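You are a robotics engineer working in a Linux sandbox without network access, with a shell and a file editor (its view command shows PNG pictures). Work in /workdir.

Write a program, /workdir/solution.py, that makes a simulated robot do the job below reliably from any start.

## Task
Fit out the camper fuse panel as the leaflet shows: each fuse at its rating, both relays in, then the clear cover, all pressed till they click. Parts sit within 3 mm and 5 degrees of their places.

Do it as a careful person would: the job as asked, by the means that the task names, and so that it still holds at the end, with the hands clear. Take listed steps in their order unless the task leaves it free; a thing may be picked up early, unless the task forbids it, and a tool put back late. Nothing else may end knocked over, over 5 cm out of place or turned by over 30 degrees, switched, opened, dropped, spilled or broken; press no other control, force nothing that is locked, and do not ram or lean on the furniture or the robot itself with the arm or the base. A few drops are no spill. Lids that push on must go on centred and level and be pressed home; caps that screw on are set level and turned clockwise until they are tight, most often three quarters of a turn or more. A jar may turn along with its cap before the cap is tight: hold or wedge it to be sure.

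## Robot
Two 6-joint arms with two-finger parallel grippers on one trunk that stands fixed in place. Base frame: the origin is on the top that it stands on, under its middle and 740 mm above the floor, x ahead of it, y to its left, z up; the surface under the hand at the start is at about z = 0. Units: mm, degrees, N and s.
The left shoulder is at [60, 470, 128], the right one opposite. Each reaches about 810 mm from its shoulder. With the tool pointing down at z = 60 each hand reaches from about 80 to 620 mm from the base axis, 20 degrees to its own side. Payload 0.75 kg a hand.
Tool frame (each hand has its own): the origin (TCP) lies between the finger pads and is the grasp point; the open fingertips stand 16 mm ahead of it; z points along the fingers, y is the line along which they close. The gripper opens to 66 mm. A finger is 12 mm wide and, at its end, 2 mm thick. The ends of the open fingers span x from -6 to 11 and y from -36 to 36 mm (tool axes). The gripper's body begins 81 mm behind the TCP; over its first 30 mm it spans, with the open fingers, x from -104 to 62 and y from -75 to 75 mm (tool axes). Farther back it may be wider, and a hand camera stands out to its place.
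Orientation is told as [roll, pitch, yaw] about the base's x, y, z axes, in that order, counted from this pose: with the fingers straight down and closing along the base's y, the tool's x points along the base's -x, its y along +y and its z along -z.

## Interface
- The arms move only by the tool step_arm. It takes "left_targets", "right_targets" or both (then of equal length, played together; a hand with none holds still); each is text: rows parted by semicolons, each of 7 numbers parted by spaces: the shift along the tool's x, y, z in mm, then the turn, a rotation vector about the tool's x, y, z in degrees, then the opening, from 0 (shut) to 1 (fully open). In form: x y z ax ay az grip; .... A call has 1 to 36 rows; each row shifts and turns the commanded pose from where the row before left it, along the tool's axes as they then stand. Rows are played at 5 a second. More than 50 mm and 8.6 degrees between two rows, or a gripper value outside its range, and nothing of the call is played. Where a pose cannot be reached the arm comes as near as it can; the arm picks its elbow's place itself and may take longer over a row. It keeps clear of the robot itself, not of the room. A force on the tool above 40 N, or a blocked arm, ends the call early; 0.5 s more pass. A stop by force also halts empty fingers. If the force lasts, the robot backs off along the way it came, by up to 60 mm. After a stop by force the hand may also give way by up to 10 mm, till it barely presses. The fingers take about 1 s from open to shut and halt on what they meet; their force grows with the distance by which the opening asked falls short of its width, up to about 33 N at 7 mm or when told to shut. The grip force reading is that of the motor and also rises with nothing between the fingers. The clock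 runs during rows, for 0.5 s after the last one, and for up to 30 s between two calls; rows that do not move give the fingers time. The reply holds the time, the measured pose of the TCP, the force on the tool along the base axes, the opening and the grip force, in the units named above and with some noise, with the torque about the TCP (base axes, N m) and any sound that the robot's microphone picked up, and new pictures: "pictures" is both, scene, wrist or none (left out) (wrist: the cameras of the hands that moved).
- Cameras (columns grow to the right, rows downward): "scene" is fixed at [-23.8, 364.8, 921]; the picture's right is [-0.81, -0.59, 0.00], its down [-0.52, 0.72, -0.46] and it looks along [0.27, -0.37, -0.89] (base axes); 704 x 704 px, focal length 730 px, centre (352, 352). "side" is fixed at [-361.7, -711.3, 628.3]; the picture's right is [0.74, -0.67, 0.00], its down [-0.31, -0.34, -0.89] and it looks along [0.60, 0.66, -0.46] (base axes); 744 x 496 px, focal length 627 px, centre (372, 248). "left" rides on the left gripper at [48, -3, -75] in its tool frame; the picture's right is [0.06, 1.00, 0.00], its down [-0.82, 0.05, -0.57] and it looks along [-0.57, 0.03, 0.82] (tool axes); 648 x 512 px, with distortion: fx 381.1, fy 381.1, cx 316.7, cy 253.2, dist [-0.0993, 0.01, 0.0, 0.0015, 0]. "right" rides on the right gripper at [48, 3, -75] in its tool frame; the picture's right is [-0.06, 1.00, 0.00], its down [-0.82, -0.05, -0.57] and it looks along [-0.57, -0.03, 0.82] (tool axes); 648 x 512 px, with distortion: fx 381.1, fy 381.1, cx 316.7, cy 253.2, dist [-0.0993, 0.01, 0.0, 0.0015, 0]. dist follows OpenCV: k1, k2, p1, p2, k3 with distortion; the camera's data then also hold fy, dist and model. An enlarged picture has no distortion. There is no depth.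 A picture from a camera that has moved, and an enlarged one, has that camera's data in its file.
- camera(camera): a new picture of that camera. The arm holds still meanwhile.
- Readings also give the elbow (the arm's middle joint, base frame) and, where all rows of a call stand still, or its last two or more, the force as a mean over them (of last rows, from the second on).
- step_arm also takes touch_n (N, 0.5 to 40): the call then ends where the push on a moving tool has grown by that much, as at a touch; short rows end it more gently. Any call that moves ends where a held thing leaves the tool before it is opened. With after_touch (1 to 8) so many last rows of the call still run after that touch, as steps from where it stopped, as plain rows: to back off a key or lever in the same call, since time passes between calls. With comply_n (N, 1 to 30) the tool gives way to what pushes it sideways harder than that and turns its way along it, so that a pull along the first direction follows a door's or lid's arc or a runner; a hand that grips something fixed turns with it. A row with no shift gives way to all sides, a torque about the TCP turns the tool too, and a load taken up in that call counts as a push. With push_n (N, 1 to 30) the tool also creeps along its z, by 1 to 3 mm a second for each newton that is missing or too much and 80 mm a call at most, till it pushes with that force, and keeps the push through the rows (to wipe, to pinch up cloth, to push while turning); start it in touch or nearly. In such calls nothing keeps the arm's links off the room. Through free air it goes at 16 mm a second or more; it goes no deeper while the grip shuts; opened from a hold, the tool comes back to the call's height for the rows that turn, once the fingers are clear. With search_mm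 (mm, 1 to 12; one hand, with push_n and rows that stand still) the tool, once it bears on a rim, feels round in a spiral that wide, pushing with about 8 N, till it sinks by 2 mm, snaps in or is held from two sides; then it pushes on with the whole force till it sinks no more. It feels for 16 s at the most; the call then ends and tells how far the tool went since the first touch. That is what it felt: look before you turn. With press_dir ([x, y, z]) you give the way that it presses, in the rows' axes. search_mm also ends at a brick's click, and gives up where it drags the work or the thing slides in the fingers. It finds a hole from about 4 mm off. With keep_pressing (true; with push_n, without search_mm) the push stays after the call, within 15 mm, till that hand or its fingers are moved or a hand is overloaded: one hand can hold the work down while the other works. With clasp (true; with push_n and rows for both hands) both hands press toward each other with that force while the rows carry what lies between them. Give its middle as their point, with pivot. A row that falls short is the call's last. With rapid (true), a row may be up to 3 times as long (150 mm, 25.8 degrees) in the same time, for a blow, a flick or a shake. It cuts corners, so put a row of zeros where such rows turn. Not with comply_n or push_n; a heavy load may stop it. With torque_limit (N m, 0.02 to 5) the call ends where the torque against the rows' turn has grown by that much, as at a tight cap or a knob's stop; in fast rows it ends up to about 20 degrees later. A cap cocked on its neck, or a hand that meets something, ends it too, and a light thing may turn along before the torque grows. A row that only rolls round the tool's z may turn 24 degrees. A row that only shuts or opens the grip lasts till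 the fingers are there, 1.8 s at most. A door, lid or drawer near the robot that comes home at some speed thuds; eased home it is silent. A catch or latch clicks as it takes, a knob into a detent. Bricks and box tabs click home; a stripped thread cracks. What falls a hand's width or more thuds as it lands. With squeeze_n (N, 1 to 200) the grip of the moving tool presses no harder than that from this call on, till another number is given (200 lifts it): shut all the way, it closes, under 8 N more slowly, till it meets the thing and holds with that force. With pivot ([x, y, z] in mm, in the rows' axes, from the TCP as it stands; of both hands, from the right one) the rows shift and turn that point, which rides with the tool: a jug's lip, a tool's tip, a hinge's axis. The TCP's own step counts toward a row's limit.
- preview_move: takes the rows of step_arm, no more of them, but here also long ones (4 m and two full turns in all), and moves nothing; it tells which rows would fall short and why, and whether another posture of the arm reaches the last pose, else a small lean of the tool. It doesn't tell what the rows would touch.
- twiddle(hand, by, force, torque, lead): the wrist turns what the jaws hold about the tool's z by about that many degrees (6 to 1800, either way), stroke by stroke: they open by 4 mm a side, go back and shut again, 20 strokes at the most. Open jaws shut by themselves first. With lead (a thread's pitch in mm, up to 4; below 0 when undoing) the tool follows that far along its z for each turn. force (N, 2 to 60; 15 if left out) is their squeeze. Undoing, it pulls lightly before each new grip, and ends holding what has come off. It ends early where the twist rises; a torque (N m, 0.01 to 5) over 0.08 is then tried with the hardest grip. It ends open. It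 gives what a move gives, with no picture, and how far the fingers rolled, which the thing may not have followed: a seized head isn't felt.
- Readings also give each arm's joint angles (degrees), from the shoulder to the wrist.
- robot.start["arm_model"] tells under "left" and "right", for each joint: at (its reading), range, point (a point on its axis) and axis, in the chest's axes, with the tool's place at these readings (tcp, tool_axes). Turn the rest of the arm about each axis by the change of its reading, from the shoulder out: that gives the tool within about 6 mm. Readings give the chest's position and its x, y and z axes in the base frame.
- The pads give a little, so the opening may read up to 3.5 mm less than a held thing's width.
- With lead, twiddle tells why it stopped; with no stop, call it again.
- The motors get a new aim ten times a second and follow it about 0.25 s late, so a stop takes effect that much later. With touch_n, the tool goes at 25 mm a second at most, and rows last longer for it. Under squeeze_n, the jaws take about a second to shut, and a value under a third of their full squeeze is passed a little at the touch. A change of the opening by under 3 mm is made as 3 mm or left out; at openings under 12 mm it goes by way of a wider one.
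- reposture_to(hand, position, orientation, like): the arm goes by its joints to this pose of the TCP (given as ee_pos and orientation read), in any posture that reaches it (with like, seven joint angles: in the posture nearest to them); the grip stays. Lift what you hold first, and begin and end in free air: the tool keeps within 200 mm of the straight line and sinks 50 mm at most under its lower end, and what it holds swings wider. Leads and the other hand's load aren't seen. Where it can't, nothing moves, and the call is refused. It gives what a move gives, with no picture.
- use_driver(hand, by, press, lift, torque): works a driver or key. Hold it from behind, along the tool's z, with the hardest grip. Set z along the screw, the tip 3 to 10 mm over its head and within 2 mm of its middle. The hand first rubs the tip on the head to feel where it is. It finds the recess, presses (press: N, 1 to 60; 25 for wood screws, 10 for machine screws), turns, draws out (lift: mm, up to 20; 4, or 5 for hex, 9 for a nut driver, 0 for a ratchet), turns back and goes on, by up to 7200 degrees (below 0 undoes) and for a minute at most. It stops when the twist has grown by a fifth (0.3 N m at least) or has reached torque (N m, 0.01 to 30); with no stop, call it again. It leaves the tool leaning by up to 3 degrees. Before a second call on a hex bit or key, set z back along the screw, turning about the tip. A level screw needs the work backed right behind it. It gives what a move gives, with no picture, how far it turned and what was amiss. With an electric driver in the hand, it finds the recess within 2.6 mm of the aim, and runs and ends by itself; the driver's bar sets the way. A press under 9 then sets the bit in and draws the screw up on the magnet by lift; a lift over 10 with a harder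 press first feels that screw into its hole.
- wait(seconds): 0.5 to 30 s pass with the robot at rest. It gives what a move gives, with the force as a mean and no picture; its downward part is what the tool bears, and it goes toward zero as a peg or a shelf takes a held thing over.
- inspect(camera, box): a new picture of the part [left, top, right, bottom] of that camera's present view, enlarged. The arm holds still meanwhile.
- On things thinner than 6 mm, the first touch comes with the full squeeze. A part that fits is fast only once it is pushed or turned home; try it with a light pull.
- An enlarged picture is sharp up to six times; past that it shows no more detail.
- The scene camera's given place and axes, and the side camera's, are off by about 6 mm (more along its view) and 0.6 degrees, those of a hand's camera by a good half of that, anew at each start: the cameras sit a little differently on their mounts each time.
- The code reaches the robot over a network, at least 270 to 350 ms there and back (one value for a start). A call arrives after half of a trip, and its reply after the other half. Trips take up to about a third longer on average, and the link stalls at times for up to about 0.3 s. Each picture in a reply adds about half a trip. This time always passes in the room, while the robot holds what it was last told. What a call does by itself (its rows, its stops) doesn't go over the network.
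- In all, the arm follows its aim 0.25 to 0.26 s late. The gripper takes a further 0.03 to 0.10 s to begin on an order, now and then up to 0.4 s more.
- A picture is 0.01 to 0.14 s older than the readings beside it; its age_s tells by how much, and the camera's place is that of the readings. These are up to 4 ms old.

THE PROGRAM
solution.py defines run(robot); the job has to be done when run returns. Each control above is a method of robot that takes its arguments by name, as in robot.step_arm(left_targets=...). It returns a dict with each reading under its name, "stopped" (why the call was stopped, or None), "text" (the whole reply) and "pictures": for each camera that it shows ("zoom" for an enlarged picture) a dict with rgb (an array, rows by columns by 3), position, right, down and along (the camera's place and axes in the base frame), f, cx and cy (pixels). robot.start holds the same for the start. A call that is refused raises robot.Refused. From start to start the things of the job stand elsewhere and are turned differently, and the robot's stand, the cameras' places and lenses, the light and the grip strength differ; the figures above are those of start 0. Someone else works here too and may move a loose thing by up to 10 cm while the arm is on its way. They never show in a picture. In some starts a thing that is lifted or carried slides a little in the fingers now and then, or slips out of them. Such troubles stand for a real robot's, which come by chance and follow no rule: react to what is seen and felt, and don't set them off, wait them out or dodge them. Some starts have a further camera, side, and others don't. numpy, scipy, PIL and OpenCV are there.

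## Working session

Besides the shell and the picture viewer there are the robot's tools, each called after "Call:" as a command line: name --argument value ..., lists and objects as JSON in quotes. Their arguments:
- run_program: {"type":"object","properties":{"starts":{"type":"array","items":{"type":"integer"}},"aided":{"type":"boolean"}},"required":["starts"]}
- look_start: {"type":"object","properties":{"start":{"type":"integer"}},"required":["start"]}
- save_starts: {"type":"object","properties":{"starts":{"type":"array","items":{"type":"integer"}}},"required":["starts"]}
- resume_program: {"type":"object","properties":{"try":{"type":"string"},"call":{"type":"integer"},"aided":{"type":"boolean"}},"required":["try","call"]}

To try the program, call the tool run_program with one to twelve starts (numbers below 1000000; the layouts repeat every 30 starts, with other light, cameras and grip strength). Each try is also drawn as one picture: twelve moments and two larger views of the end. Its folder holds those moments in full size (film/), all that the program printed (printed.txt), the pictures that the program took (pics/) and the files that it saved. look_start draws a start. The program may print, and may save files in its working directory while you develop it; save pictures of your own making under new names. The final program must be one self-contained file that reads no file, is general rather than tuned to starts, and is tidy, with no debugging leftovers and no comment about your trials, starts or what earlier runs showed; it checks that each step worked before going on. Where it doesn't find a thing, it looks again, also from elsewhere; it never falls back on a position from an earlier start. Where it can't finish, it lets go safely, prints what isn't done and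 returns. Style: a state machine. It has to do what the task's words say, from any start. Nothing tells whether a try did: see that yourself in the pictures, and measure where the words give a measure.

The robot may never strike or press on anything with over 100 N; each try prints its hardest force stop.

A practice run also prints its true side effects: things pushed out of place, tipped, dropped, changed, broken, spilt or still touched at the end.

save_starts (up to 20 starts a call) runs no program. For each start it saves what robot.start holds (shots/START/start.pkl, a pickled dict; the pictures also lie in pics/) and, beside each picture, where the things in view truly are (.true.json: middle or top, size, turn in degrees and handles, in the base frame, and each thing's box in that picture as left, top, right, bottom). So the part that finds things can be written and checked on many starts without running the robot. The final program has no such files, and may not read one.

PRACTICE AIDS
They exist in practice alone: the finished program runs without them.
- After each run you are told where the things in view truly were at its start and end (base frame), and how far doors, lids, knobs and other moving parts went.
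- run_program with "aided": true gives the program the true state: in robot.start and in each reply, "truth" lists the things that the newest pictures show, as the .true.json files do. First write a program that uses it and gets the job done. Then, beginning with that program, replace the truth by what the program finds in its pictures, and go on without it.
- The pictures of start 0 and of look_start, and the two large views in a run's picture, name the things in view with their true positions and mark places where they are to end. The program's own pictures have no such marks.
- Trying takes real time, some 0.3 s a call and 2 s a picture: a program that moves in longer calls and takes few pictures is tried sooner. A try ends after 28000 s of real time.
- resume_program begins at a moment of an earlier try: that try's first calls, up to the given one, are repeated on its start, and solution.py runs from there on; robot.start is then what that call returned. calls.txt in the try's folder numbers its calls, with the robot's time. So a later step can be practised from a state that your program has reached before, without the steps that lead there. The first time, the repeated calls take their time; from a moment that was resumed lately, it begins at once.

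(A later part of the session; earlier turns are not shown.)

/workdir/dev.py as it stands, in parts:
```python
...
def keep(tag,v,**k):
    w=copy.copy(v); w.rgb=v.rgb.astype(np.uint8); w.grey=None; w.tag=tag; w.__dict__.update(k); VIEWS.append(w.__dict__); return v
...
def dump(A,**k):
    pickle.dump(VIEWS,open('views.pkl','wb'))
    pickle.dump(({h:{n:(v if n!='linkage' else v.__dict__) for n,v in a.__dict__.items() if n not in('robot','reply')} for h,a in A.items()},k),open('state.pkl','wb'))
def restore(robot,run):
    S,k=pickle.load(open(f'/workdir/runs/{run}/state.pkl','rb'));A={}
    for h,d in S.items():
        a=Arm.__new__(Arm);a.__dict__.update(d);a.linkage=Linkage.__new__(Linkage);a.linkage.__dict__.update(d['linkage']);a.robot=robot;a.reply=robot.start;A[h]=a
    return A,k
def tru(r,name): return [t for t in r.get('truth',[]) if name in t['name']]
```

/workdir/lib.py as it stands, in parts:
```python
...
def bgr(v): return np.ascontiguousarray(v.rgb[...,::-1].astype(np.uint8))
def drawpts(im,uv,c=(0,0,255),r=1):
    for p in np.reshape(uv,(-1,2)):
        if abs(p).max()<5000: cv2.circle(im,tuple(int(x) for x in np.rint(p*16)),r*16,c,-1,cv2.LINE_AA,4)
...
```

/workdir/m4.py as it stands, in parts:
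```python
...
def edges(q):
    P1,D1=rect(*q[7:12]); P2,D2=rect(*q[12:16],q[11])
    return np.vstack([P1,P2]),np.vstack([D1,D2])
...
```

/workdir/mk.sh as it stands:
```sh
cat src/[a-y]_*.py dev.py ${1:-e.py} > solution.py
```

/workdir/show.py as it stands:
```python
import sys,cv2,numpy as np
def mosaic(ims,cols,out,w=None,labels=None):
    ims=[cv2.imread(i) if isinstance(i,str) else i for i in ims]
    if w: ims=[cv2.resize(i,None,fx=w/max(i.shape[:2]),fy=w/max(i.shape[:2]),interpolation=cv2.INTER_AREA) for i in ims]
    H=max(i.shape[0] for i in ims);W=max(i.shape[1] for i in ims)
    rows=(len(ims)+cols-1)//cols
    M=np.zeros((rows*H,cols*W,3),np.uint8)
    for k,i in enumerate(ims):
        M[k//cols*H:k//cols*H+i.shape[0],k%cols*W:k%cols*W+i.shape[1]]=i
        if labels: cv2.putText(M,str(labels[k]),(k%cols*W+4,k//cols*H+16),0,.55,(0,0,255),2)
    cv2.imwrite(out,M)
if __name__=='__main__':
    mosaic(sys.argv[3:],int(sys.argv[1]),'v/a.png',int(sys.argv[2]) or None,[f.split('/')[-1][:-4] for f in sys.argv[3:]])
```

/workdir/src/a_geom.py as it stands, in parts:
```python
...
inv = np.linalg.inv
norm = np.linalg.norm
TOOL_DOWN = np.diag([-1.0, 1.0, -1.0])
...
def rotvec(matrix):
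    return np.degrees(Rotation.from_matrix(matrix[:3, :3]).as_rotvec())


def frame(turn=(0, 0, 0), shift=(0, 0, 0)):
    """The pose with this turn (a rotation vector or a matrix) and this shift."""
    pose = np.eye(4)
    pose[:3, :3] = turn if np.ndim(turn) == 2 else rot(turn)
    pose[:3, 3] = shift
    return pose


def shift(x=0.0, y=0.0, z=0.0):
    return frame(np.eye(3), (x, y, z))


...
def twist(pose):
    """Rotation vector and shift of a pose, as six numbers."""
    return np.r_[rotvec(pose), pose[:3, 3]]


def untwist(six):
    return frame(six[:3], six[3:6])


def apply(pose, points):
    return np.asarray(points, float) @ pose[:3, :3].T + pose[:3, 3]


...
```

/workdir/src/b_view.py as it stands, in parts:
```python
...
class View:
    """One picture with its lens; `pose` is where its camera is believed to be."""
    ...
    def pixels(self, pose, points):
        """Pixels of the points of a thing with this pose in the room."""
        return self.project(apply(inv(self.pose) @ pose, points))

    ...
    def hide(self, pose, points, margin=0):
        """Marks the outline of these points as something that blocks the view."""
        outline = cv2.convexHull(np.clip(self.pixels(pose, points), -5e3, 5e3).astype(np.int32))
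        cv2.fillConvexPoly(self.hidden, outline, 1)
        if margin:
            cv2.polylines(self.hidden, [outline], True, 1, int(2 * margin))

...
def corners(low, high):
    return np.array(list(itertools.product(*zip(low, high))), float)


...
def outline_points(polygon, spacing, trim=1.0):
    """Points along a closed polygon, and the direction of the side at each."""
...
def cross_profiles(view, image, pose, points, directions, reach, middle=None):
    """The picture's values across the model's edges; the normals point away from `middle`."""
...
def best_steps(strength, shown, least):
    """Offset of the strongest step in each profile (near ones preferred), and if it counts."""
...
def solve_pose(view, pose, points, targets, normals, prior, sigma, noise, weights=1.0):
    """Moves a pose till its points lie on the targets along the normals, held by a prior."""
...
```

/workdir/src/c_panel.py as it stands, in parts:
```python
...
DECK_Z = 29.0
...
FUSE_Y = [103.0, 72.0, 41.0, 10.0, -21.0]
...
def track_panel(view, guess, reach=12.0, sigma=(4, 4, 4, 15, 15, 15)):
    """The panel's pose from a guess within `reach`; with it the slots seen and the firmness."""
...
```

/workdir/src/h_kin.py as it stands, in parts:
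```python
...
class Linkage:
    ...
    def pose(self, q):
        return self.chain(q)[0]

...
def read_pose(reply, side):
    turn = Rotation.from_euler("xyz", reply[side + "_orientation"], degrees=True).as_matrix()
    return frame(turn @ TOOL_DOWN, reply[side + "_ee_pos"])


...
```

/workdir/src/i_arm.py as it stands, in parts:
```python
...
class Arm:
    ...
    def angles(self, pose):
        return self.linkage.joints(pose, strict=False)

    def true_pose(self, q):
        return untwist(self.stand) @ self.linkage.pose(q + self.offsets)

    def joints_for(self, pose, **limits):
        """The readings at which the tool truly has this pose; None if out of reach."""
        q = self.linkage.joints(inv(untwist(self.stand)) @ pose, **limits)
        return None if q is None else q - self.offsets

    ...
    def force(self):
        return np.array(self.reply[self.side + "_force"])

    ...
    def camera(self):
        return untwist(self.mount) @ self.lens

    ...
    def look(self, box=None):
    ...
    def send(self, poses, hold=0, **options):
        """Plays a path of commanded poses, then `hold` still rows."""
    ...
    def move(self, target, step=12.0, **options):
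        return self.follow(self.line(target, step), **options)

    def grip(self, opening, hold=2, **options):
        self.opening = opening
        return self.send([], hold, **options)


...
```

View /workdir/v/a.png

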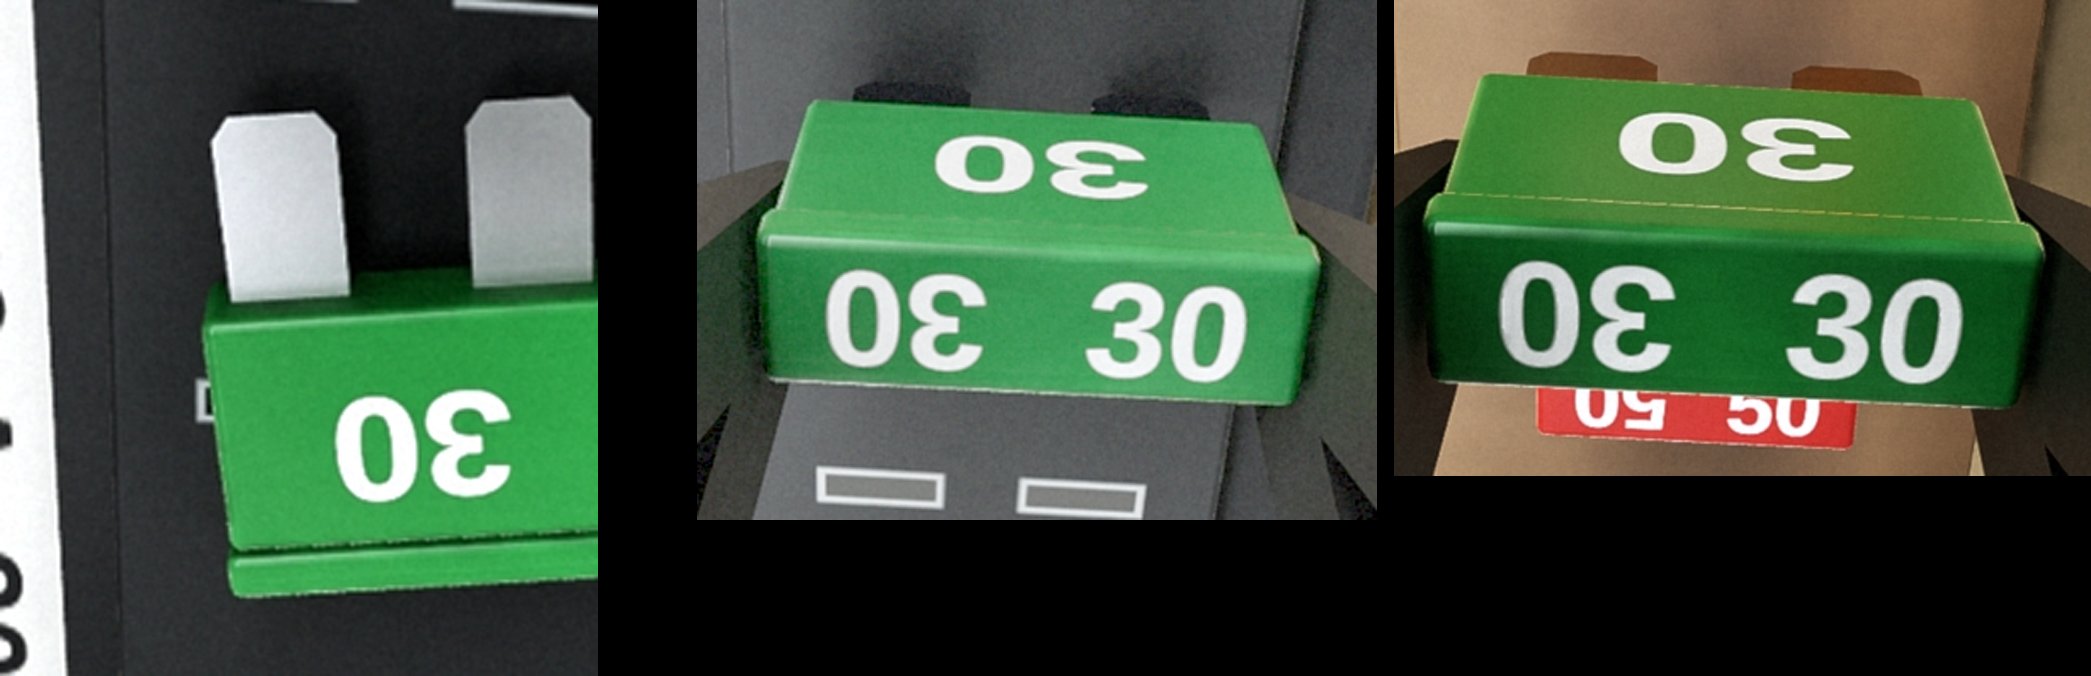

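```bash
cd /workdir; cat > src/d_shape.py <<'EOF'

# ---------------------------------------------------------------------------
# Parts as sets of rounded boxes, and fitting their outline to pictures
# ---------------------------------------------------------------------------
def box_outline(low, high, radius, eye, spacing):
    """Points on the outline of a rounded box as seen from `eye`, and their edges' directions."""
    low, high = np.add(low, radius), np.subtract(high, radius)
    points, directions = [], []
    for axis in range(3):
        i, j = (axis + 1) % 3, (axis + 2) % 3
        for si, sj in itertools.product((-1, 1), repeat=2):
            corner = np.zeros(3)
            corner[i], corner[j] = (low, high)[si > 0][i], (low, high)[sj > 0][j]
            sight = eye - corner
            if (si * sight[i] > 0) == (sj * sight[j] > 0):
                continue
            outward = np.cross(np.eye(3)[axis], sight)
            outward *= np.sign(outward[i] * si + outward[j] * sj) / norm(outward)
            count = max(1, int((high[axis] - low[axis]) / spacing))
            steps = low[axis] + (high[axis] - low[axis]) * (np.arange(count) + 0.5) / count
            points.append(corner + radius * outward + np.outer(steps, np.eye(3)[axis]))
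            directions.append(np.tile(np.eye(3)[axis], (count, 1)))
    return np.vstack(points), np.vstack(directions)


def crosses_box(points, eye, low, high):
    """Whether the lines of sight through the points pass through a box."""
    rays = points - eye
    rays[abs(rays) < 1e-9] = 1e-9
    ends = np.sort([(np.array(low) - eye) / rays, (np.array(high) - eye) / rays], axis=0)
    return ends[0].max(axis=1) < ends[1].min(axis=1)


def shape_outline(boxes, view, pose, spacing):
    """Outline points of a set of boxes, their edges' directions and their boxes' middles."""
    eye = (inv(pose) @ view.pose)[:3, 3]
    found = []
    for box in boxes:
        points, directions = box_outline(*box, eye, spacing)
        free = np.ones(len(points), bool)
        for other in boxes:
            if other is not box:
                free &= ~crosses_box(points, eye, other[0], other[1])
        middle = np.tile(np.add(box[0], box[1]) / 2, (len(points), 1))
        found.append(np.hstack([points, directions, middle])[free])
    return np.split(np.vstack(found), 3, axis=1)
EOF
cat > t8.py <<'EOF'
from lib import *
def views(run):
    out=[]
    for d in pickle.load(open(f'runs/{run}/views.pkl','rb')):
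        v=View.__new__(View); v.__dict__.update(d); v.rgb=v.rgb.astype(np.float32); v.grey=v.rgb.mean(2); out.append(v)
    return out
if __name__=='__main__':
  V=[v for v in views('007_start15')+views('008_start15') if v.tag[0]=='f']
  def boxes(g):
    w,t,hc,r,rc,cw,ct,H=g
    return [((-w,-t,0),(w,t,H-1),r),((-cw,-ct,H-hc),(cw,ct,H),rc)]
  g=np.array([14.1,3.9,2.6,.7,.7,14.6,4.4,21.6])
  data=[]
  for v in V:
    v.hidden[:]=0
    im=np.clip(v.rgb[...,1]-1.05*np.maximum(v.rgb[...,0],v.rgb[...,2]),0,None)
    im=np.clip(v.rgb[...,1]-.55*(v.rgb[...,0]+v.rgb[...,2])-.15*v.rgb[...,0],0,None)
    P=v.F if hasattr(v,'F') else v.tool@v.H
    # centroid init
    m=(im>25); n,lab,st,cen=cv2.connectedComponentsWithStats(m.astype(np.uint8)); k=1+st[1:,4].argmax()
    c=st[k,:2]+st[k,2:4]/2; p=v.pixels(P,corners((-14,-4,0),(14,4,21.6))); p=(p.min(0)+p.max(0))/2
    d=(inv(v.pose)@P)[2,3]; P=shift(*(v.pose[:3,:2]@((c-p)/v.focal*d)))@P
    if len(data)==11: P=P@shift(z=15)@frame((25,0,0))@shift(z=-15)
    if len(data)>12: continue
    P0=P
    for reach in (25,14,8,5,4):
        pts,dirs,mid=shape_outline(boxes(g),v,P,1.0)
        reach=max(3,int(reach*v.focal[0]/1000))
        px,nr,val,sh=cross_profiles(v,im,P,pts,dirs,reach,mid)
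        off,good=best_steps(val[:,:-2]-val[:,2:],sh,6)
        tg=(px+off[:,None]*nr)[good]
        P,err,fi=solve_pose(v,P,pts[good],tg,nr[good],P0,(10,10,10,8,8,8),reach*.1)
    print(v.tag,int(v.focal[0]),good.sum(),len(good),np.median(abs(err)),err.std(),twist(inv(P0)@P),'|',twist(inv(v.tool)@P@frame(TOOL_DOWN)@frame((0,0,-90))) ,twist(P))
    o=bgr(v); drawpts(o,v.pixels(P,pts),(0,0,255)); drawpts(o,tg,(255,0,255))
    bl=np.vstack([outline_points(np.array([(s*8.35+x,.4,z) for x,z in((-4,0),(-4,-11.4),(-2.7,-12.7),(2.7,-12.7),(4,-11.4),(4,0))]),.7,0)[0] for s in(-1,1)])
    drawpts(o,v.pixels(P,bl),(255,255,0))
    c=v.pixels(P,[0,0,8]).astype(int); s=int(v.focal[0]*22/d); o=cv2.getRectSubPix(o,(2*s,int(1.5*s)),tuple(map(float,c)))
    data.append((v,P,tg,o))
  mosaic([x[3] for x in data],4,'v/a.png',480)
  pickle.dump([x[:3] for x in data],open('/tmp/ff.pkl','wb'))
EOF
python3 t8.py
```

```text
fh 381 94 97 0.1441930335948784 0.3345371246683177 [-0.08 -0.06  0.61 -0.12  0.62 -0.49] | [ -0.35   0.08 179.11   4.49  -2.8  110.57] [ -0.08  -0.06  -2.39 187.86  85.53  17.48]
fp 770 99 99 0.13666872331847596 0.22889293360987575 [-0.61  0.3   0.48  0.2   0.39  1.16] | [ -0.93  -0.39 179.98   6.29  -2.03  56.82] [ -0.6    0.31  -2.52 187.84  85.77  18.76]
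fg 1001 101 101 0.19714251254077644 0.4779884474093246 [-0.83  0.42  0.37  0.35  0.36  1.36] | [ -1.31  -0.54 179.71   6.    -3.15  23.22] [ -0.82   0.44  -2.63 188.09  85.9   18.87]
fc 1001 95 101 0.19512918482262764 0.5960392004746715 [-1.06  0.39  0.82 -0.6   0.35  1.46] | [ -1.44  -0.57 179.62   5.97  -0.14  22.61] [ -1.05   0.41  -2.18 191.32  85.7   19.16]
fl 1001 97 101 0.11871154574445879 0.5523814040949071 [-0.85  0.68  0.58 -0.48  0.13  0.85] | [ -1.28  -1.13 179.83   5.81  -0.16  22.96] [ -0.63   0.99  -2.33 190.78  86.73  79.7 ]
fs 381 101 101 0.11331121817743217 0.24415961076441053 [-0.2   0.64  0.61 -0.66  0.36  0.71] | [ -0.26  -1.06 179.81   5.93  -0.15  23.03] [ -0.18   0.9    1.06 349.02  62.67  49.96]
fs 770 100 101 0.12377863278789433 0.40920888290482366 [-0.38  0.38  0.7  -0.42  0.2   0.71] | [ -0.55  -0.66 179.72   5.87  -0.06  23.1 ] [ -0.38   0.63   1.15 349.13  62.59  49.99]
fs 381 101 101 0.1333280876130773 0.22181598280946377 [-0.17  0.5   0.63 -0.62  0.49  0.66] | [ -0.21  -0.85 179.78   5.95  -0.11  22.99] [ -0.55   0.32   1.04 349.68  61.25  40.59]
fs 770 100 101 0.1697847895213365 0.4994186706635472 [-0.39  0.08  0.8  -0.35  0.25  0.81] | [ -0.56  -0.19 179.62   5.93   0.    23.  ] [ -0.77  -0.12   1.2  349.81  61.22  40.58]
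fs 381 101 101 0.150747444779425 0.3669160416613849 [ 0.02  0.69  0.64 -0.67  0.47  0.89] | [  0.08  -1.13 179.78   6.04  -0.17  22.84] [ -0.65   0.28   1.02 349.98  60.15  40.44]
fs 770 100 101 0.1272929068893528 0.5492367999689528 [-0.02  0.4   0.74 -0.43  0.35  0.89] | [  0.02  -0.68 179.67   6.02  -0.07  22.92] [ -0.7   -0.02   1.12 350.09  60.11  40.38]
fs 381 101 103 0.14011895311300582 0.4646877607987361 [-7.16  1.57  1.7  -0.7  -1.17  2.44] | [ 27.72  -1.76 176.25   9.59  -0.28  20.45] [ 15.36  -0.2    2.2  350.63  55.98  39.57]
fs 770 90 103 0.17121759423620195 0.37925320185124933 [17.35  1.15  2.06 -0.54  4.15  3.27] | [ 26.96  -1.75 176.31   9.61  -0.28  20.39] [ 14.87  -0.21   2.25 350.64  55.99  39.64]
```

View /workdir/v/a.png

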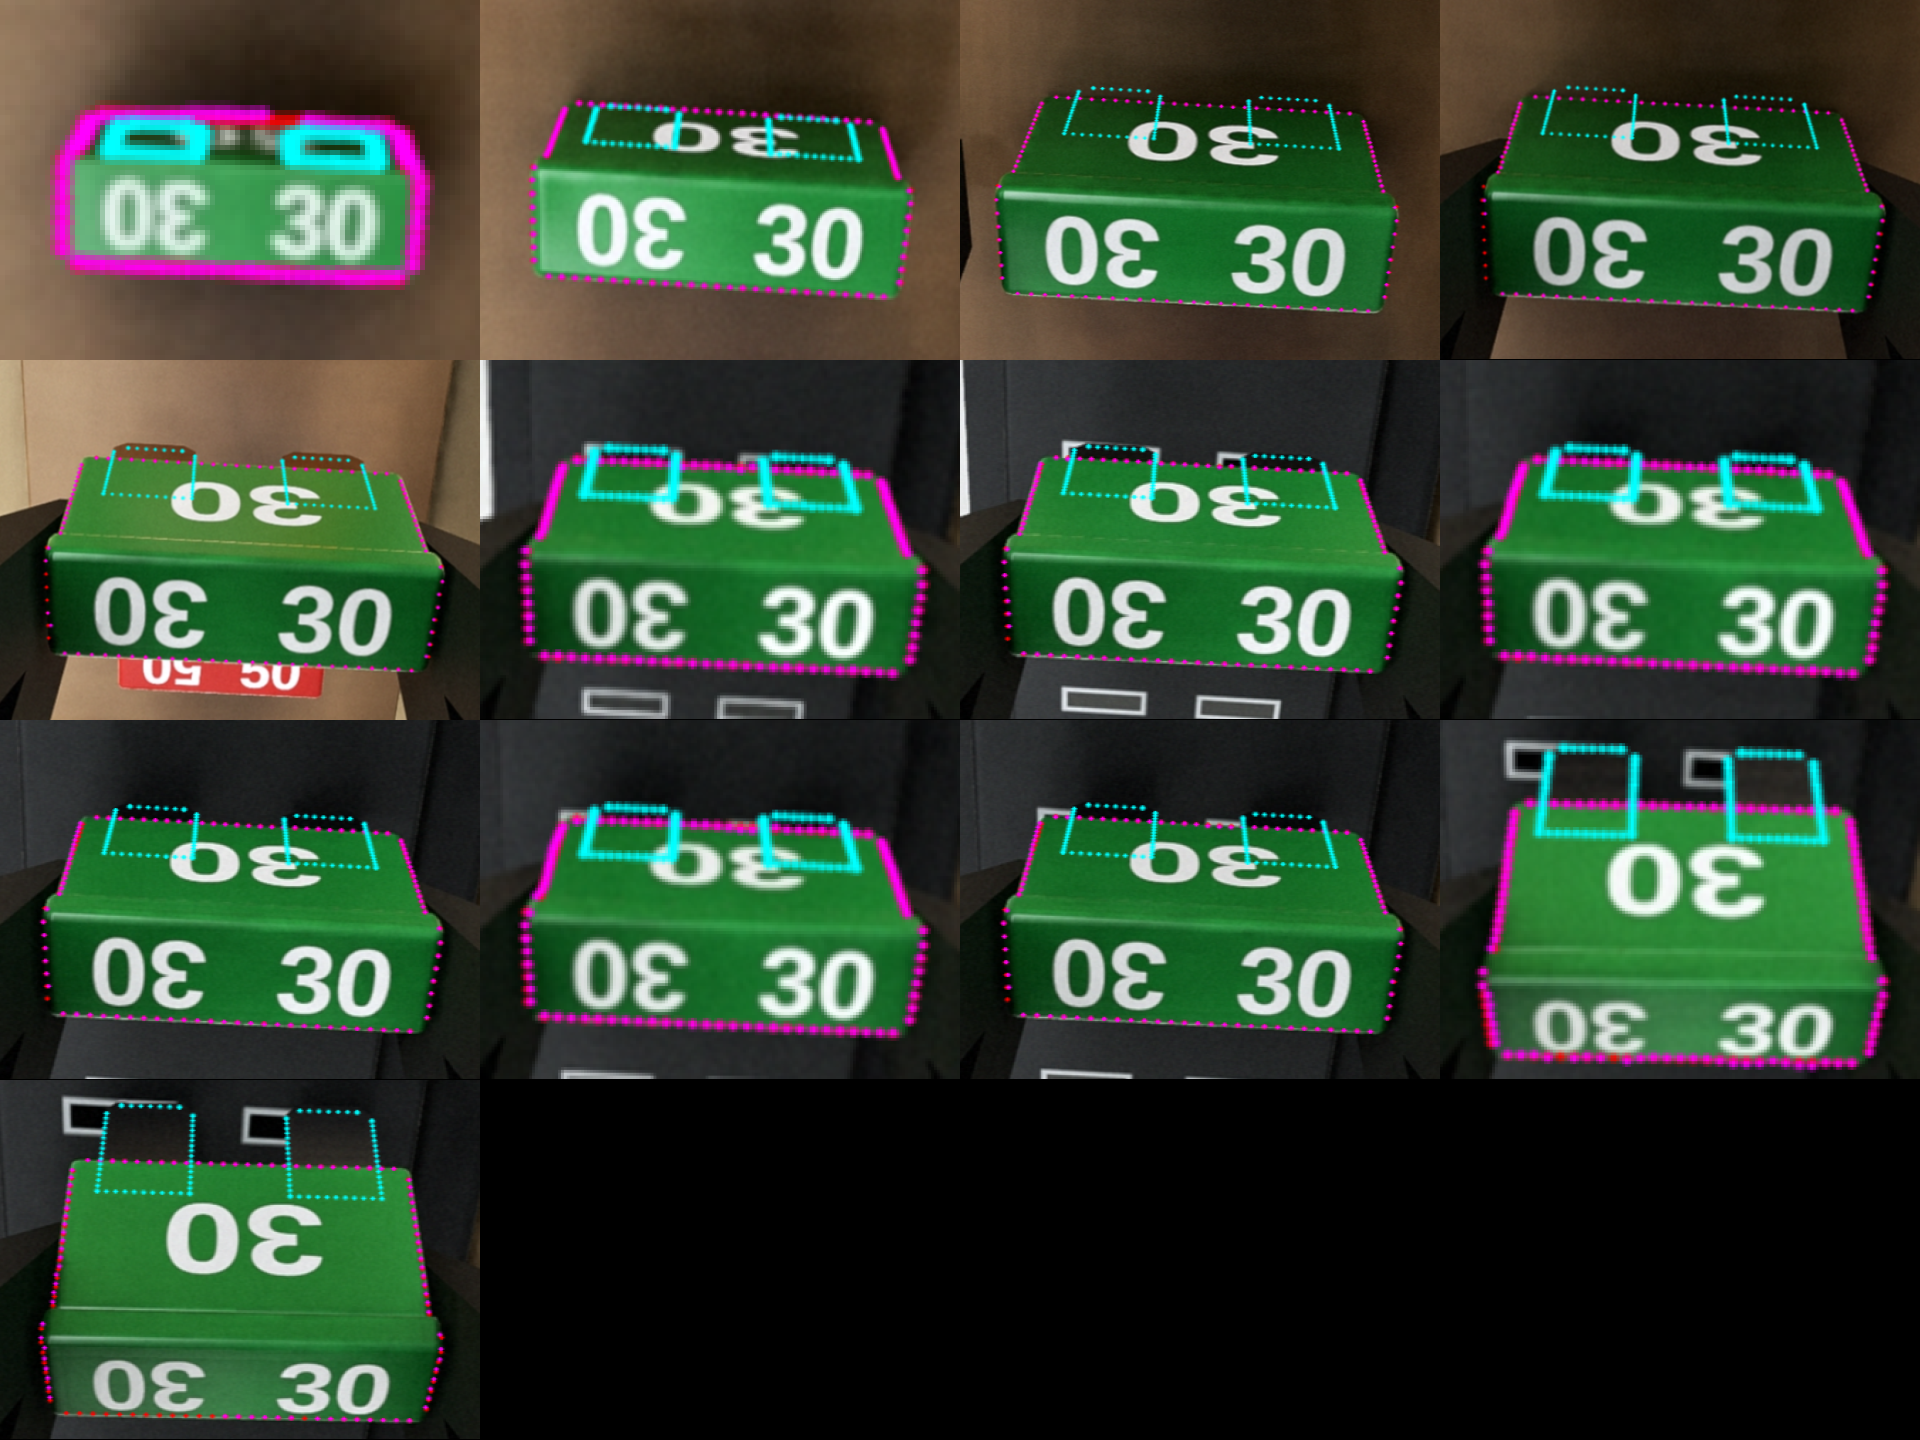

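```bash
cd /workdir; cat > t9.py <<'EOF'
from lib import *
D=pickle.load(open('/tmp/ff.pkl','rb'))
def boxes(g):
    w,t,hc,r,rc,cw,ct,H=g
    return [((-w,-t,0),(w,t,H-1),r),((-cw,-ct,H-hc),(cw,ct,H),rc)]
g0=np.array([14.1,3.9,2.6,.7,.7,14.6,4.4,21.6])
use=[0,1,2,4,6,8,10,12]; grp=[0,0,0,1,2,3,4,5]
from scipy.spatial import cKDTree
def res(x):
    g=x[:8]; out=[(g-g0)/[1,1,.2,.1,.1,1,1,.1]]
    for k,(i,gi) in enumerate(zip(use,grp)):
        v,P,tg=D[i]; Pg=D[use[grp.index(gi)]][1]@untwist(x[8+6*gi:14+6*gi]); c=x[44+6*k:50+6*k]
        out.append(c/[.05,.05,.05,.15,.15,.15])
        Pg=v.pose@untwist(c)@inv(v.pose)@Pg
        pts,dirs,mid=shape_outline(boxes(g),v,Pg,0.5)
        px=v.pixels(Pg,pts); al=v.pixels(Pg,pts+.1*dirs)-px; al/=norm(al,axis=1,keepdims=True); n=al[:,::-1]*[1,-1]
        n*=np.sign(((px-v.pixels(Pg,mid))*n).sum(1))[:,None]
        j=cKDTree(px).query(tg)[1]; out.append(((tg-px[j])*n[j]).sum(1)/.3)
        if i in(8,10): out.append([(apply(Pg,[0,0,-12.7])[2]-29)/3])
    return np.concatenate(out)
x=np.r_[g0,np.zeros(36+48)]
r=least_squares(res,x,loss='soft_l1',diff_step=None,x_scale=.1,max_nfev=25)
print(r.x[:8],res(x).std(),r.fun.std())
for gi in range(6): 
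    i=use[grp.index(gi)];P=D[i][1]@untwist(r.x[8+6*gi:14+6*gi]);print(twist(P),apply(P,[0,0,-12.7]),(inv(D[i][0].tool)@P)[:3,3])
EOF
python3 t9.py
```

```text
[14.01  3.72  2.6   0.49  1.09 14.51  4.45 21.32] 3.8146475483449054 0.9576645938043136
[ -0.01   0.36  -2.58 187.88  86.17  19.62] [187.8   86.17   6.92] [  5.14  -2.81 108.43]
[  0.17   1.06  -2.38 190.78  87.12  80.41] [190.54  87.17  67.71] [ 6.21 -0.19 22.26]
[  0.37   0.88   1.03 349.07  63.01  50.78] [348.88  63.09  38.08] [ 6.29 -0.11 22.31]
[ -0.07   0.25   1.03 349.7   61.69  41.47] [349.64  61.67  28.77] [ 6.39 -0.1  22.11]
[  0.02   0.28   0.98 349.99  60.56  41.23] [349.93  60.57  28.53] [ 6.47 -0.16 22.06]
[ 16.1   -0.13   2.2  350.59  56.44  40.5 ] [350.55  59.96  28.3 ] [10.02 -0.3  19.51]
```

```bash
cd /workdir; cat >> src/d_shape.py <<'EOF'


def fit_outline(view, image, boxes, pose, sigma, reaches, least):
    """Fits a shape that is lighter than its ground in `image`; the reaches are in mm.

    Returns its pose, and the share of its outline in view that lies on edges.
    """
    prior = pose
    pixels_per_mm = view.focal[0] / norm((inv(view.pose) @ pose)[:3, 3])
    for reach in reaches:
        reach = max(3, int(reach * pixels_per_mm))
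        points, directions, middles = shape_outline(boxes, view, pose, 1.0)
        pixels, normals, values, shown = cross_profiles(view, image, pose, points, directions,
                                                        reach, middles)
        offsets, good = best_steps(values[:, :-2] - values[:, 2:], shown, least)
        if good.sum() < 12:
            return prior, 0.0
        pose, error, _ = solve_pose(view, pose, points[good],
                                    (pixels + offsets[:, None] * normals)[good], normals[good],
                                    prior, sigma, 0.12 * reach)
    close = abs(error) < max(1.0, 0.2 * pixels_per_mm)
    return pose, close.sum() / max(shown[:, reach].sum(), 0.5 * len(points))
EOF
cat >> dev.py <<'EOF'
FUSE=[((-14,-3.72,0),(14,3.72,20),.5),((-14.5,-4.45,18.8),(14.5,4.45,21.4),1.0)]
def greenness(v): return np.clip(v.rgb[...,1]-.55*(v.rgb[...,0]+v.rgb[...,2])-.15*v.rgb[...,0],0,None)
def extra(r): return [l for l in r['text'].split('\n') if not l.startswith(('t:','left_','right_','left j','right j','chest','pict')) and l] or ''
def inhand(a,H):
    v=a.look([190,90,450,295]); v.hidden[:]=0
    P,q=fit_outline(v,greenness(v),FUSE,v.tool@H,(10,10,10,8,8,8),(4,2.5,1.5,.8,.4,.3),6)
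    return inv(v.tool)@P,q
def seepanel(a,panel,H,boxes=FUSE):
    v=a.look(); v.hide(v.tool@H,corners((-16,-5,-14),(16,5,23)),3)
    x=track_panel(v,panel,4,(1,1,1,3,3,3))
    keep('sp',v,side=a.side,H=H,panel=panel)
    return (x[0],len(x[1])) if x else (panel,0)
EOF
cat > e.py <<'EOF'
def run(robot):
    A,k=restore(robot,'007_start15'); a=A['left']; panel=k['panel']; H=k['H']
    H,q=inhand(a,H); print(q,twist(inv(k['H'])@H))
    P,n=seepanel(a,panel,H); print(n,twist(inv(panel)@P))
    S=P@shift(0,FUSE_Y[0],DECK_Z)
    def rep(tag):
        F=inv(S)@a.pose@H; C=inv(S)@a.true_pose(a.angles(a.command))@H
        r=a.reply
        print(tag,'t',r['t'],'tip',apply(F,[0,0,-12.7]),rotvec(F),'cmd',apply(C,[0,0,-12.7]),'F',a.force,r['stopped'] or '',extra(r))
    for i in range(4):
        a.move(shift(z=16)@S@inv(H)); rep('hover')
        if norm((inv(S)@a.pose@H)[:2,3])<.4: break
    P,n=seepanel(a,panel,H); print(n,twist(inv(panel)@P)); S=P@shift(0,FUSE_Y[0],DECK_Z)
    a.move(shift(z=13.5)@S@inv(H)); rep('low')
    for z in range(12):
        a.send([a.command@shift(z=2)],1)
        rep(f'z{z}')
        if z in (1,5,11): print(twist(inv(H)@inhand(a,H)[0]))
        if a.reply['stopped'] or a.force[2]>30: break
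    a.grip(46,3); rep('open')
    a.move(shift(z=50)@a.pose); keep('fo',a.look(),side='left',H=H)
    print(tru(robot.camera(camera='scene'),'green'))
    dump(A,**k)
EOF
sh mk.sh
```

```text
(no output)
```

Call:
resume_program --try "007_start15" --call 41 --aided true

```text
start 15: the program ran to its end; ended at 119 s after 25 calls; force stops 0; side effects: none; picture: runs/009_start15/film.png
truly, at the start (base frame, mm): blue blade fuse middle [199.0, 241.0, 24.0], turned -93.0 degrees; yellow blade fuse middle [196.0, 202.0, 24.0], turned -93.0 degrees; orange blade fuse middle [192.0, 122.0, 24.0], turned -93.0 degrees; green blade fuse middle [190.0, 82.0, 24.0], turned -93.0 degrees; red blade fuse middle [188.0, 42.0, 24.0], turned -93.0 degrees; cube relay middle [155.0, -101.0, 14.0], turned 162.0 degrees; cube relay middle [276.0, 9.0, 14.0], turned -93.0 degrees; clear fuse cover middle [319.0, -329.0, 20.0], turned 3.0 degrees; leaflet middle [506.0, -26.0, 133.0], turned -84.0 degrees; relay holder middle [225.0, -125.0, 10.0], turned -90.0 degrees; purple blade fuse middle [194.0, 162.0, 24.0], turned -93.0 degrees; fuse holder middle [193.0, 142.0, 10.0], turned -93.0 degrees
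truly, at the end (base frame, mm): blue blade fuse middle [199.0, 242.0, 24.0], turned -92.0 degrees; yellow blade fuse middle [197.0, 202.0, 24.0], turned -92.0 degrees; orange blade fuse middle [194.0, 122.0, 24.0], turned -92.0 degrees; green blade fuse middle [350.0, 53.0, 41.0], turned -90.0 degrees; red blade fuse middle [191.0, 42.0, 24.0], turned -92.0 degrees; cube relay middle [155.0, -101.0, 14.0], turned 162.0 degrees; cube relay middle [276.0, 9.0, 14.0], turned -93.0 degrees; clear fuse cover middle [319.0, -329.0, 20.0], turned 3.0 degrees; leaflet middle [506.0, -26.0, 133.0], turned -84.0 degrees; fuse holder middle [195.0, 142.0, 10.0], turned -92.0 degrees; purple blade fuse middle [196.0, 162.0, 24.0], turned -92.0 degrees; relay holder middle [225.0, -125.0, 10.0], turned -90.0 degrees; safety goggles middle [620.0, -550.0, 37.0], turned -76.0 degrees
0.42857142857142855 [-1.73 -0.09 -0.78  0.74  3.65  0.03]
13 [-0.08  0.11  0.01 -0.24  0.19 -0.2 ]
hover t 94.2 tip [-0.15  0.57  2.68] [ 0.07  0.03 -0.  ] cmd [-0.84 -1.8   1.82] F [-8.9 13.2 -1.5]  
hover t 95.4 tip [0.34 0.07 2.48] [0.07 0.03 0.  ] cmd [-0.82 -2.24  2.19] F [-8.3 12.5 -1.8]  
15 [-0.07  0.16 -0.   -0.54  0.27 -0.28]
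low t 97.2 tip [-0.37 -1.49  0.04] [-0.25 -0.04  0.07] cmd [-3.28 -1.62 -2.94] F [ 1.4 -1.   5.7]  
z0 t 98.5 tip [-0.37 -1.49 -0.06] [-0.25 -0.04  0.07] cmd [-3.4  -1.7  -4.93] F [ 5.7 -5.8 12. ]  
z1 t 99.7 tip [-0.39 -1.44 -0.19] [-0.35 -0.04  0.06] cmd [-3.52 -1.78 -6.93] F [ 5.6 -5.8 14.7]  
[ 1.72  0.49  1.47  0.    0.06 -0.39]
z2 t 101.5 tip [-0.32 -1.45 -0.18] [-0.35 -0.14  0.06] cmd [-3.64 -1.85 -8.92] F [ 5.  -4.2 17.4]  
z3 t 102.7 tip [-0.18 -2.08 -0.52] [-0.54 -0.25  0.04] cmd [ -3.76  -1.93 -10.92] F [ 3.5 -5.2 17.6]  
z4 t 103.9 tip [-0.03 -3.01 -1.08] [-0.74 -0.35 -0.08] cmd [ -3.89  -2.01 -12.92] F [ 4.  -5.5  9.1]  
z5 t 105.2 tip [ 0.03 -2.82 -3.12] [-0.92 -0.41 -0.62] cmd [ -4.01  -2.09 -14.91] F [ 3.1 -1.8 14.2]  
[ 6.33  0.92  1.34 -0.09  1.1   0.08]
z6 t 107.0 tip [ 0.1  -2.83 -3.7 ] [-0.91 -0.51 -0.72] cmd [ -4.13  -2.17 -16.91] F [ 3.4 -2.  16.2]  
z7 t 108.2 tip [ 0.09 -2.82 -4.  ] [-0.91 -0.5  -0.73] cmd [ -4.26  -2.25 -18.9 ] F [ 2.7 -0.1 17.5]  
z8 t 109.5 tip [ 0.43 -3.09 -5.42] [-1.01 -0.6  -0.75] cmd [ -4.38  -2.33 -20.9 ] F [ 1.8  0.4 17.1]  
z9 t 110.8 tip [ 0.22 -3.19 -6.32] [-1.02 -0.6  -0.76] cmd [ -4.51  -2.41 -22.9 ] F [ 1.6  1.5 20.4]  
z10 t 112.0 tip [ 0.21 -3.25 -6.45] [-1.12 -0.6  -0.77] cmd [ -4.63  -2.49 -24.89] F [ 0.8  1.  22.3]  
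z11 t 113.2 tip [ 0.25 -3.53 -6.56] [-1.22 -0.71 -0.68] cmd [ -4.75  -2.57 -26.89] F [ 0.5  1.2 23.8]  
[ 7.79  0.88  0.58 -0.08  1.55  0.61]
open t 115.5 tip [ -3.29  -3.74 -18.59] [-0.4  -0.14  0.17] cmd [ -4.75  -2.57 -26.89] F [-1.1  1.6 13.4]  
[{'name': 'green blade fuse', 'centre': [350.0, 53.0, 41.0], 'size': [8.0, 29.0, 34.0], 'yaw': -90.0, 'tilt': 0, 'foot_top_z': [24.0, 59.0]}]
```

```bash
cd /workdir; cat > e.py <<'EOF'
def run(robot):
    A,k=restore(robot,'007_start15'); a=A['left']; panel=k['panel']; H=k['H']
    S=panel@shift(0,FUSE_Y[0],DECK_Z+25)
    T=a.linkage.pose(a.joints_for(S@inv(H)))
    def rep(tag):
        r=a.reply; P=read_pose(r,'left'); qr=np.array(r['left_joint angles'])[[0,1,3,4,5,6]]
        print(tag,'t',r['t'],'d',P[:3,3]-T[:3,3],'c-p',a.command[:3,3]-P[:3,3],'lag',a.angles(a.command)-a.q,a.angles(a.command)-qr,'F',a.force)
    print(a.q, a.angles(shift(z=-10)@T)-a.angles(T))
    for rep_ in range(3):
        a.send([shift(z=25)@T],1); rep('up')
        for z in (15,10,7,5,3,1,0,-1,-3):
            a.send([shift(z=z)@T],1); rep(f'z{z}')
    for dx,dy in((0,0),(0,0),(0,0),(.5,0),(1,0),(1,.5),(1,1),(0,0)):
        a.send([shift(dx+2,dy+1,16)@T,shift(dx+2,dy+1,16)@T]+[shift(dx+2*max(z-6,0)/10,dy+max(z-6,0)/10,z)@T for z in(14,12,10,8,6,4,2,0)],1); rep(f'rep {dx} {dy}')
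    a.send([],10); rep('wait')
EOF
sh mk.sh
```

```text
(no output)
```

Call:
resume_program --try "007_start15" --call 41 --aided true

```text
start 15: the program ran to its end; ended at 156 s after 39 calls; force stops 0; side effects: maxi fuse green is still touched; picture: runs/010_start15/film.png
truly, at the start (base frame, mm): blue blade fuse middle [199.0, 241.0, 24.0], turned -93.0 degrees; yellow blade fuse middle [196.0, 202.0, 24.0], turned -93.0 degrees; orange blade fuse middle [192.0, 122.0, 24.0], turned -93.0 degrees; green blade fuse middle [190.0, 82.0, 24.0], turned -93.0 degrees; red blade fuse middle [188.0, 42.0, 24.0], turned -93.0 degrees; cube relay middle [155.0, -101.0, 14.0], turned 162.0 degrees; cube relay middle [276.0, 9.0, 14.0], turned -93.0 degrees; clear fuse cover middle [319.0, -329.0, 20.0], turned 3.0 degrees; leaflet middle [506.0, -26.0, 133.0], turned -84.0 degrees; relay holder middle [225.0, -125.0, 10.0], turned -90.0 degrees; purple blade fuse middle [194.0, 162.0, 24.0], turned -93.0 degrees; fuse holder middle [193.0, 142.0, 10.0], turned -93.0 degrees
truly, at the end (base frame, mm): blue blade fuse middle [199.0, 242.0, 24.0], turned -92.0 degrees; yellow blade fuse middle [197.0, 202.0, 24.0], turned -92.0 degrees; orange blade fuse middle [194.0, 122.0, 24.0], turned -92.0 degrees; green blade fuse middle [354.0, 58.0, 59.0], turned -89.0 degrees; red blade fuse middle [191.0, 42.0, 24.0], turned -92.0 degrees; cube relay middle [155.0, -101.0, 14.0], turned 162.0 degrees; cube relay middle [276.0, 9.0, 14.0], turned -93.0 degrees; clear fuse cover middle [319.0, -329.0, 20.0], turned 3.0 degrees; leaflet middle [506.0, -26.0, 133.0], turned -84.0 degrees; fuse holder middle [195.0, 142.0, 10.0], turned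 -92.0 degrees; purple blade fuse middle [196.0, 162.0, 24.0], turned -92.0 degrees; relay holder middle [225.0, -125.0, 10.0], turned -90.0 degrees; safety goggles middle [620.0, -550.0, 37.0], turned -76.0 degrees
p [-0.7   1.6   0.08] lag [-0.17 -0.55  0.94  0.36 -0.62 -0.53] [-0.12 -0.53  0.93  0.33 -0.61 -0.5 ] F [ 3.3 -4.   2.7]
z5 t 122.7 d [ 0.5  -1.2   4.72] c-p [-0.5   1.2   0.28] lag [-0.17 -0.46  0.75  0.36 -0.51 -0.51] [-0.12 -0.54  0.76  0.33 -0.53 -0.52] F [ 4.4 -5.6  4.1]
z3 t 123.9 d [ 0.2  -0.8   2.32] c-p [-0.2   0.8   0.68] lag [-0.17 -0.36  0.51  0.36 -0.36 -0.61] [-0.22 -0.45  0.49  0.34 -0.35 -0.55] F [ 3.  -5.1  3.1]
z1 t 125.2 d [ 0.   -1.    0.52] c-p [-0.    1.    0.48] lag [-0.2  -0.36  0.55  0.36 -0.4  -0.65] [-0.22 -0.35  0.51  0.34 -0.37 -0.57] F [ 3.  -3.4  2.9]
z0 t 126.5 d [-0.1  -1.    0.22] c-p [ 0.1   1.   -0.22] lag [-0.21 -0.32  0.61  0.37 -0.5  -0.66] [-0.22 -0.3   0.52  0.35 -0.53 -0.58] F [ 1.8 -2.3  2.3]
z-1 t 127.7 d [ 0.2  -1.3  -0.18] c-p [-0.2   1.3  -0.82] lag [-0.19 -0.21  0.55  0.34 -0.33 -0.53] [-0.22 -0.25  0.53  0.35 -0.39 -0.49] F [ 3.8 -4.   2.2]
z-3 t 128.9 d [ 0.4  -1.5  -0.58] c-p [-0.4   1.5  -2.42] lag [-0.2  -0.09  0.64  0.38 -0.41 -0.56] [-0.22 -0.15  0.75  0.36 -0.51 -0.51] F [ 2.  -2.6  3.2]
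rep 0 0 t 131.9 d [ 1.1  -0.8   0.42] c-p [-1.1   0.8  -0.42] lag [-0.1  -0.32  0.66  0.39 -0.42 -0.46] [-0.12 -0.3   0.62  0.35 -0.43 -0.38] F [ 2.6 -4.6  4.5]
rep 0 0 t 134.9 d [ 1.9  -0.5   1.62] c-p [-1.9   0.5  -1.62] lag [-0.   -0.31  0.87  0.39 -0.65 -0.38] [-0.02 -0.3   0.82  0.35 -0.63 -0.38] F [ 3.4 -4.2  4. ]
rep 0 0 t 138.0 d [ 1.6  -0.2   0.62] c-p [-1.6   0.2  -0.62] lag [ 0.02 -0.31  0.67  0.3  -0.51 -0.32] [-0.02 -0.3   0.72  0.35 -0.53 -0.38] F [ 3.4 -4.1  3.5]
rep 0.5 0 t 141.0 d [1.8  0.2  0.12] c-p [-1.3  -0.2  -0.12] lag [-0.   -0.29  0.55  0.36 -0.48 -0.35] [ 0.04 -0.34  0.52  0.35 -0.49 -0.32] F [ 3.5 -5.4  3.7]
rep 1 0 t 144.1 d [ 4.   -0.2   2.82] c-p [-3.    0.2  -2.82] lag [ 0.1  -0.24  0.98  0.42 -0.7  -0.28] [ 0.09 -0.27  1.01  0.35 -0.74 -0.17] F [ 3.1 -3.7  4.4]
rep 1 0.5 t 147.1 d [3.3  0.3  1.52] c-p [-2.3   0.2  -1.52] lag [ 0.05 -0.32  0.86  0.39 -0.64 -0.32] [ 0.06 -0.36  0.86  0.35 -0.6  -0.2 ] F [ 3.9 -4.8  2.6]
rep 1 1 t 150.1 d [3.5  1.   0.62] c-p [-2.5   0.   -0.62] lag [ 0.1  -0.45  0.92  0.36 -0.7  -0.27] [ 0.02 -0.45  0.81  0.35 -0.66 -0.24] F [ 3.7 -5.3  2.7]
rep 0 0 t 153.2 d [ 3.3   1.   -0.18] c-p [-3.3  -1.    0.18] lag [ 0.24 -0.42  0.71  0.35 -0.53 -0.11] [ 0.18 -0.4   0.62  0.35 -0.53 -0.08] F [ 2.1 -2.8  2.8]
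wait t 156.1 d [ 2.8   1.4  -0.58] c-p [-2.8  -1.4   0.58] lag [ 0.2  -0.37  0.54  0.41 -0.5  -0.16] [ 0.18 -0.4   0.52  0.35 -0.43 -0.08] F [ 2.8 -2.7  1.5]
```

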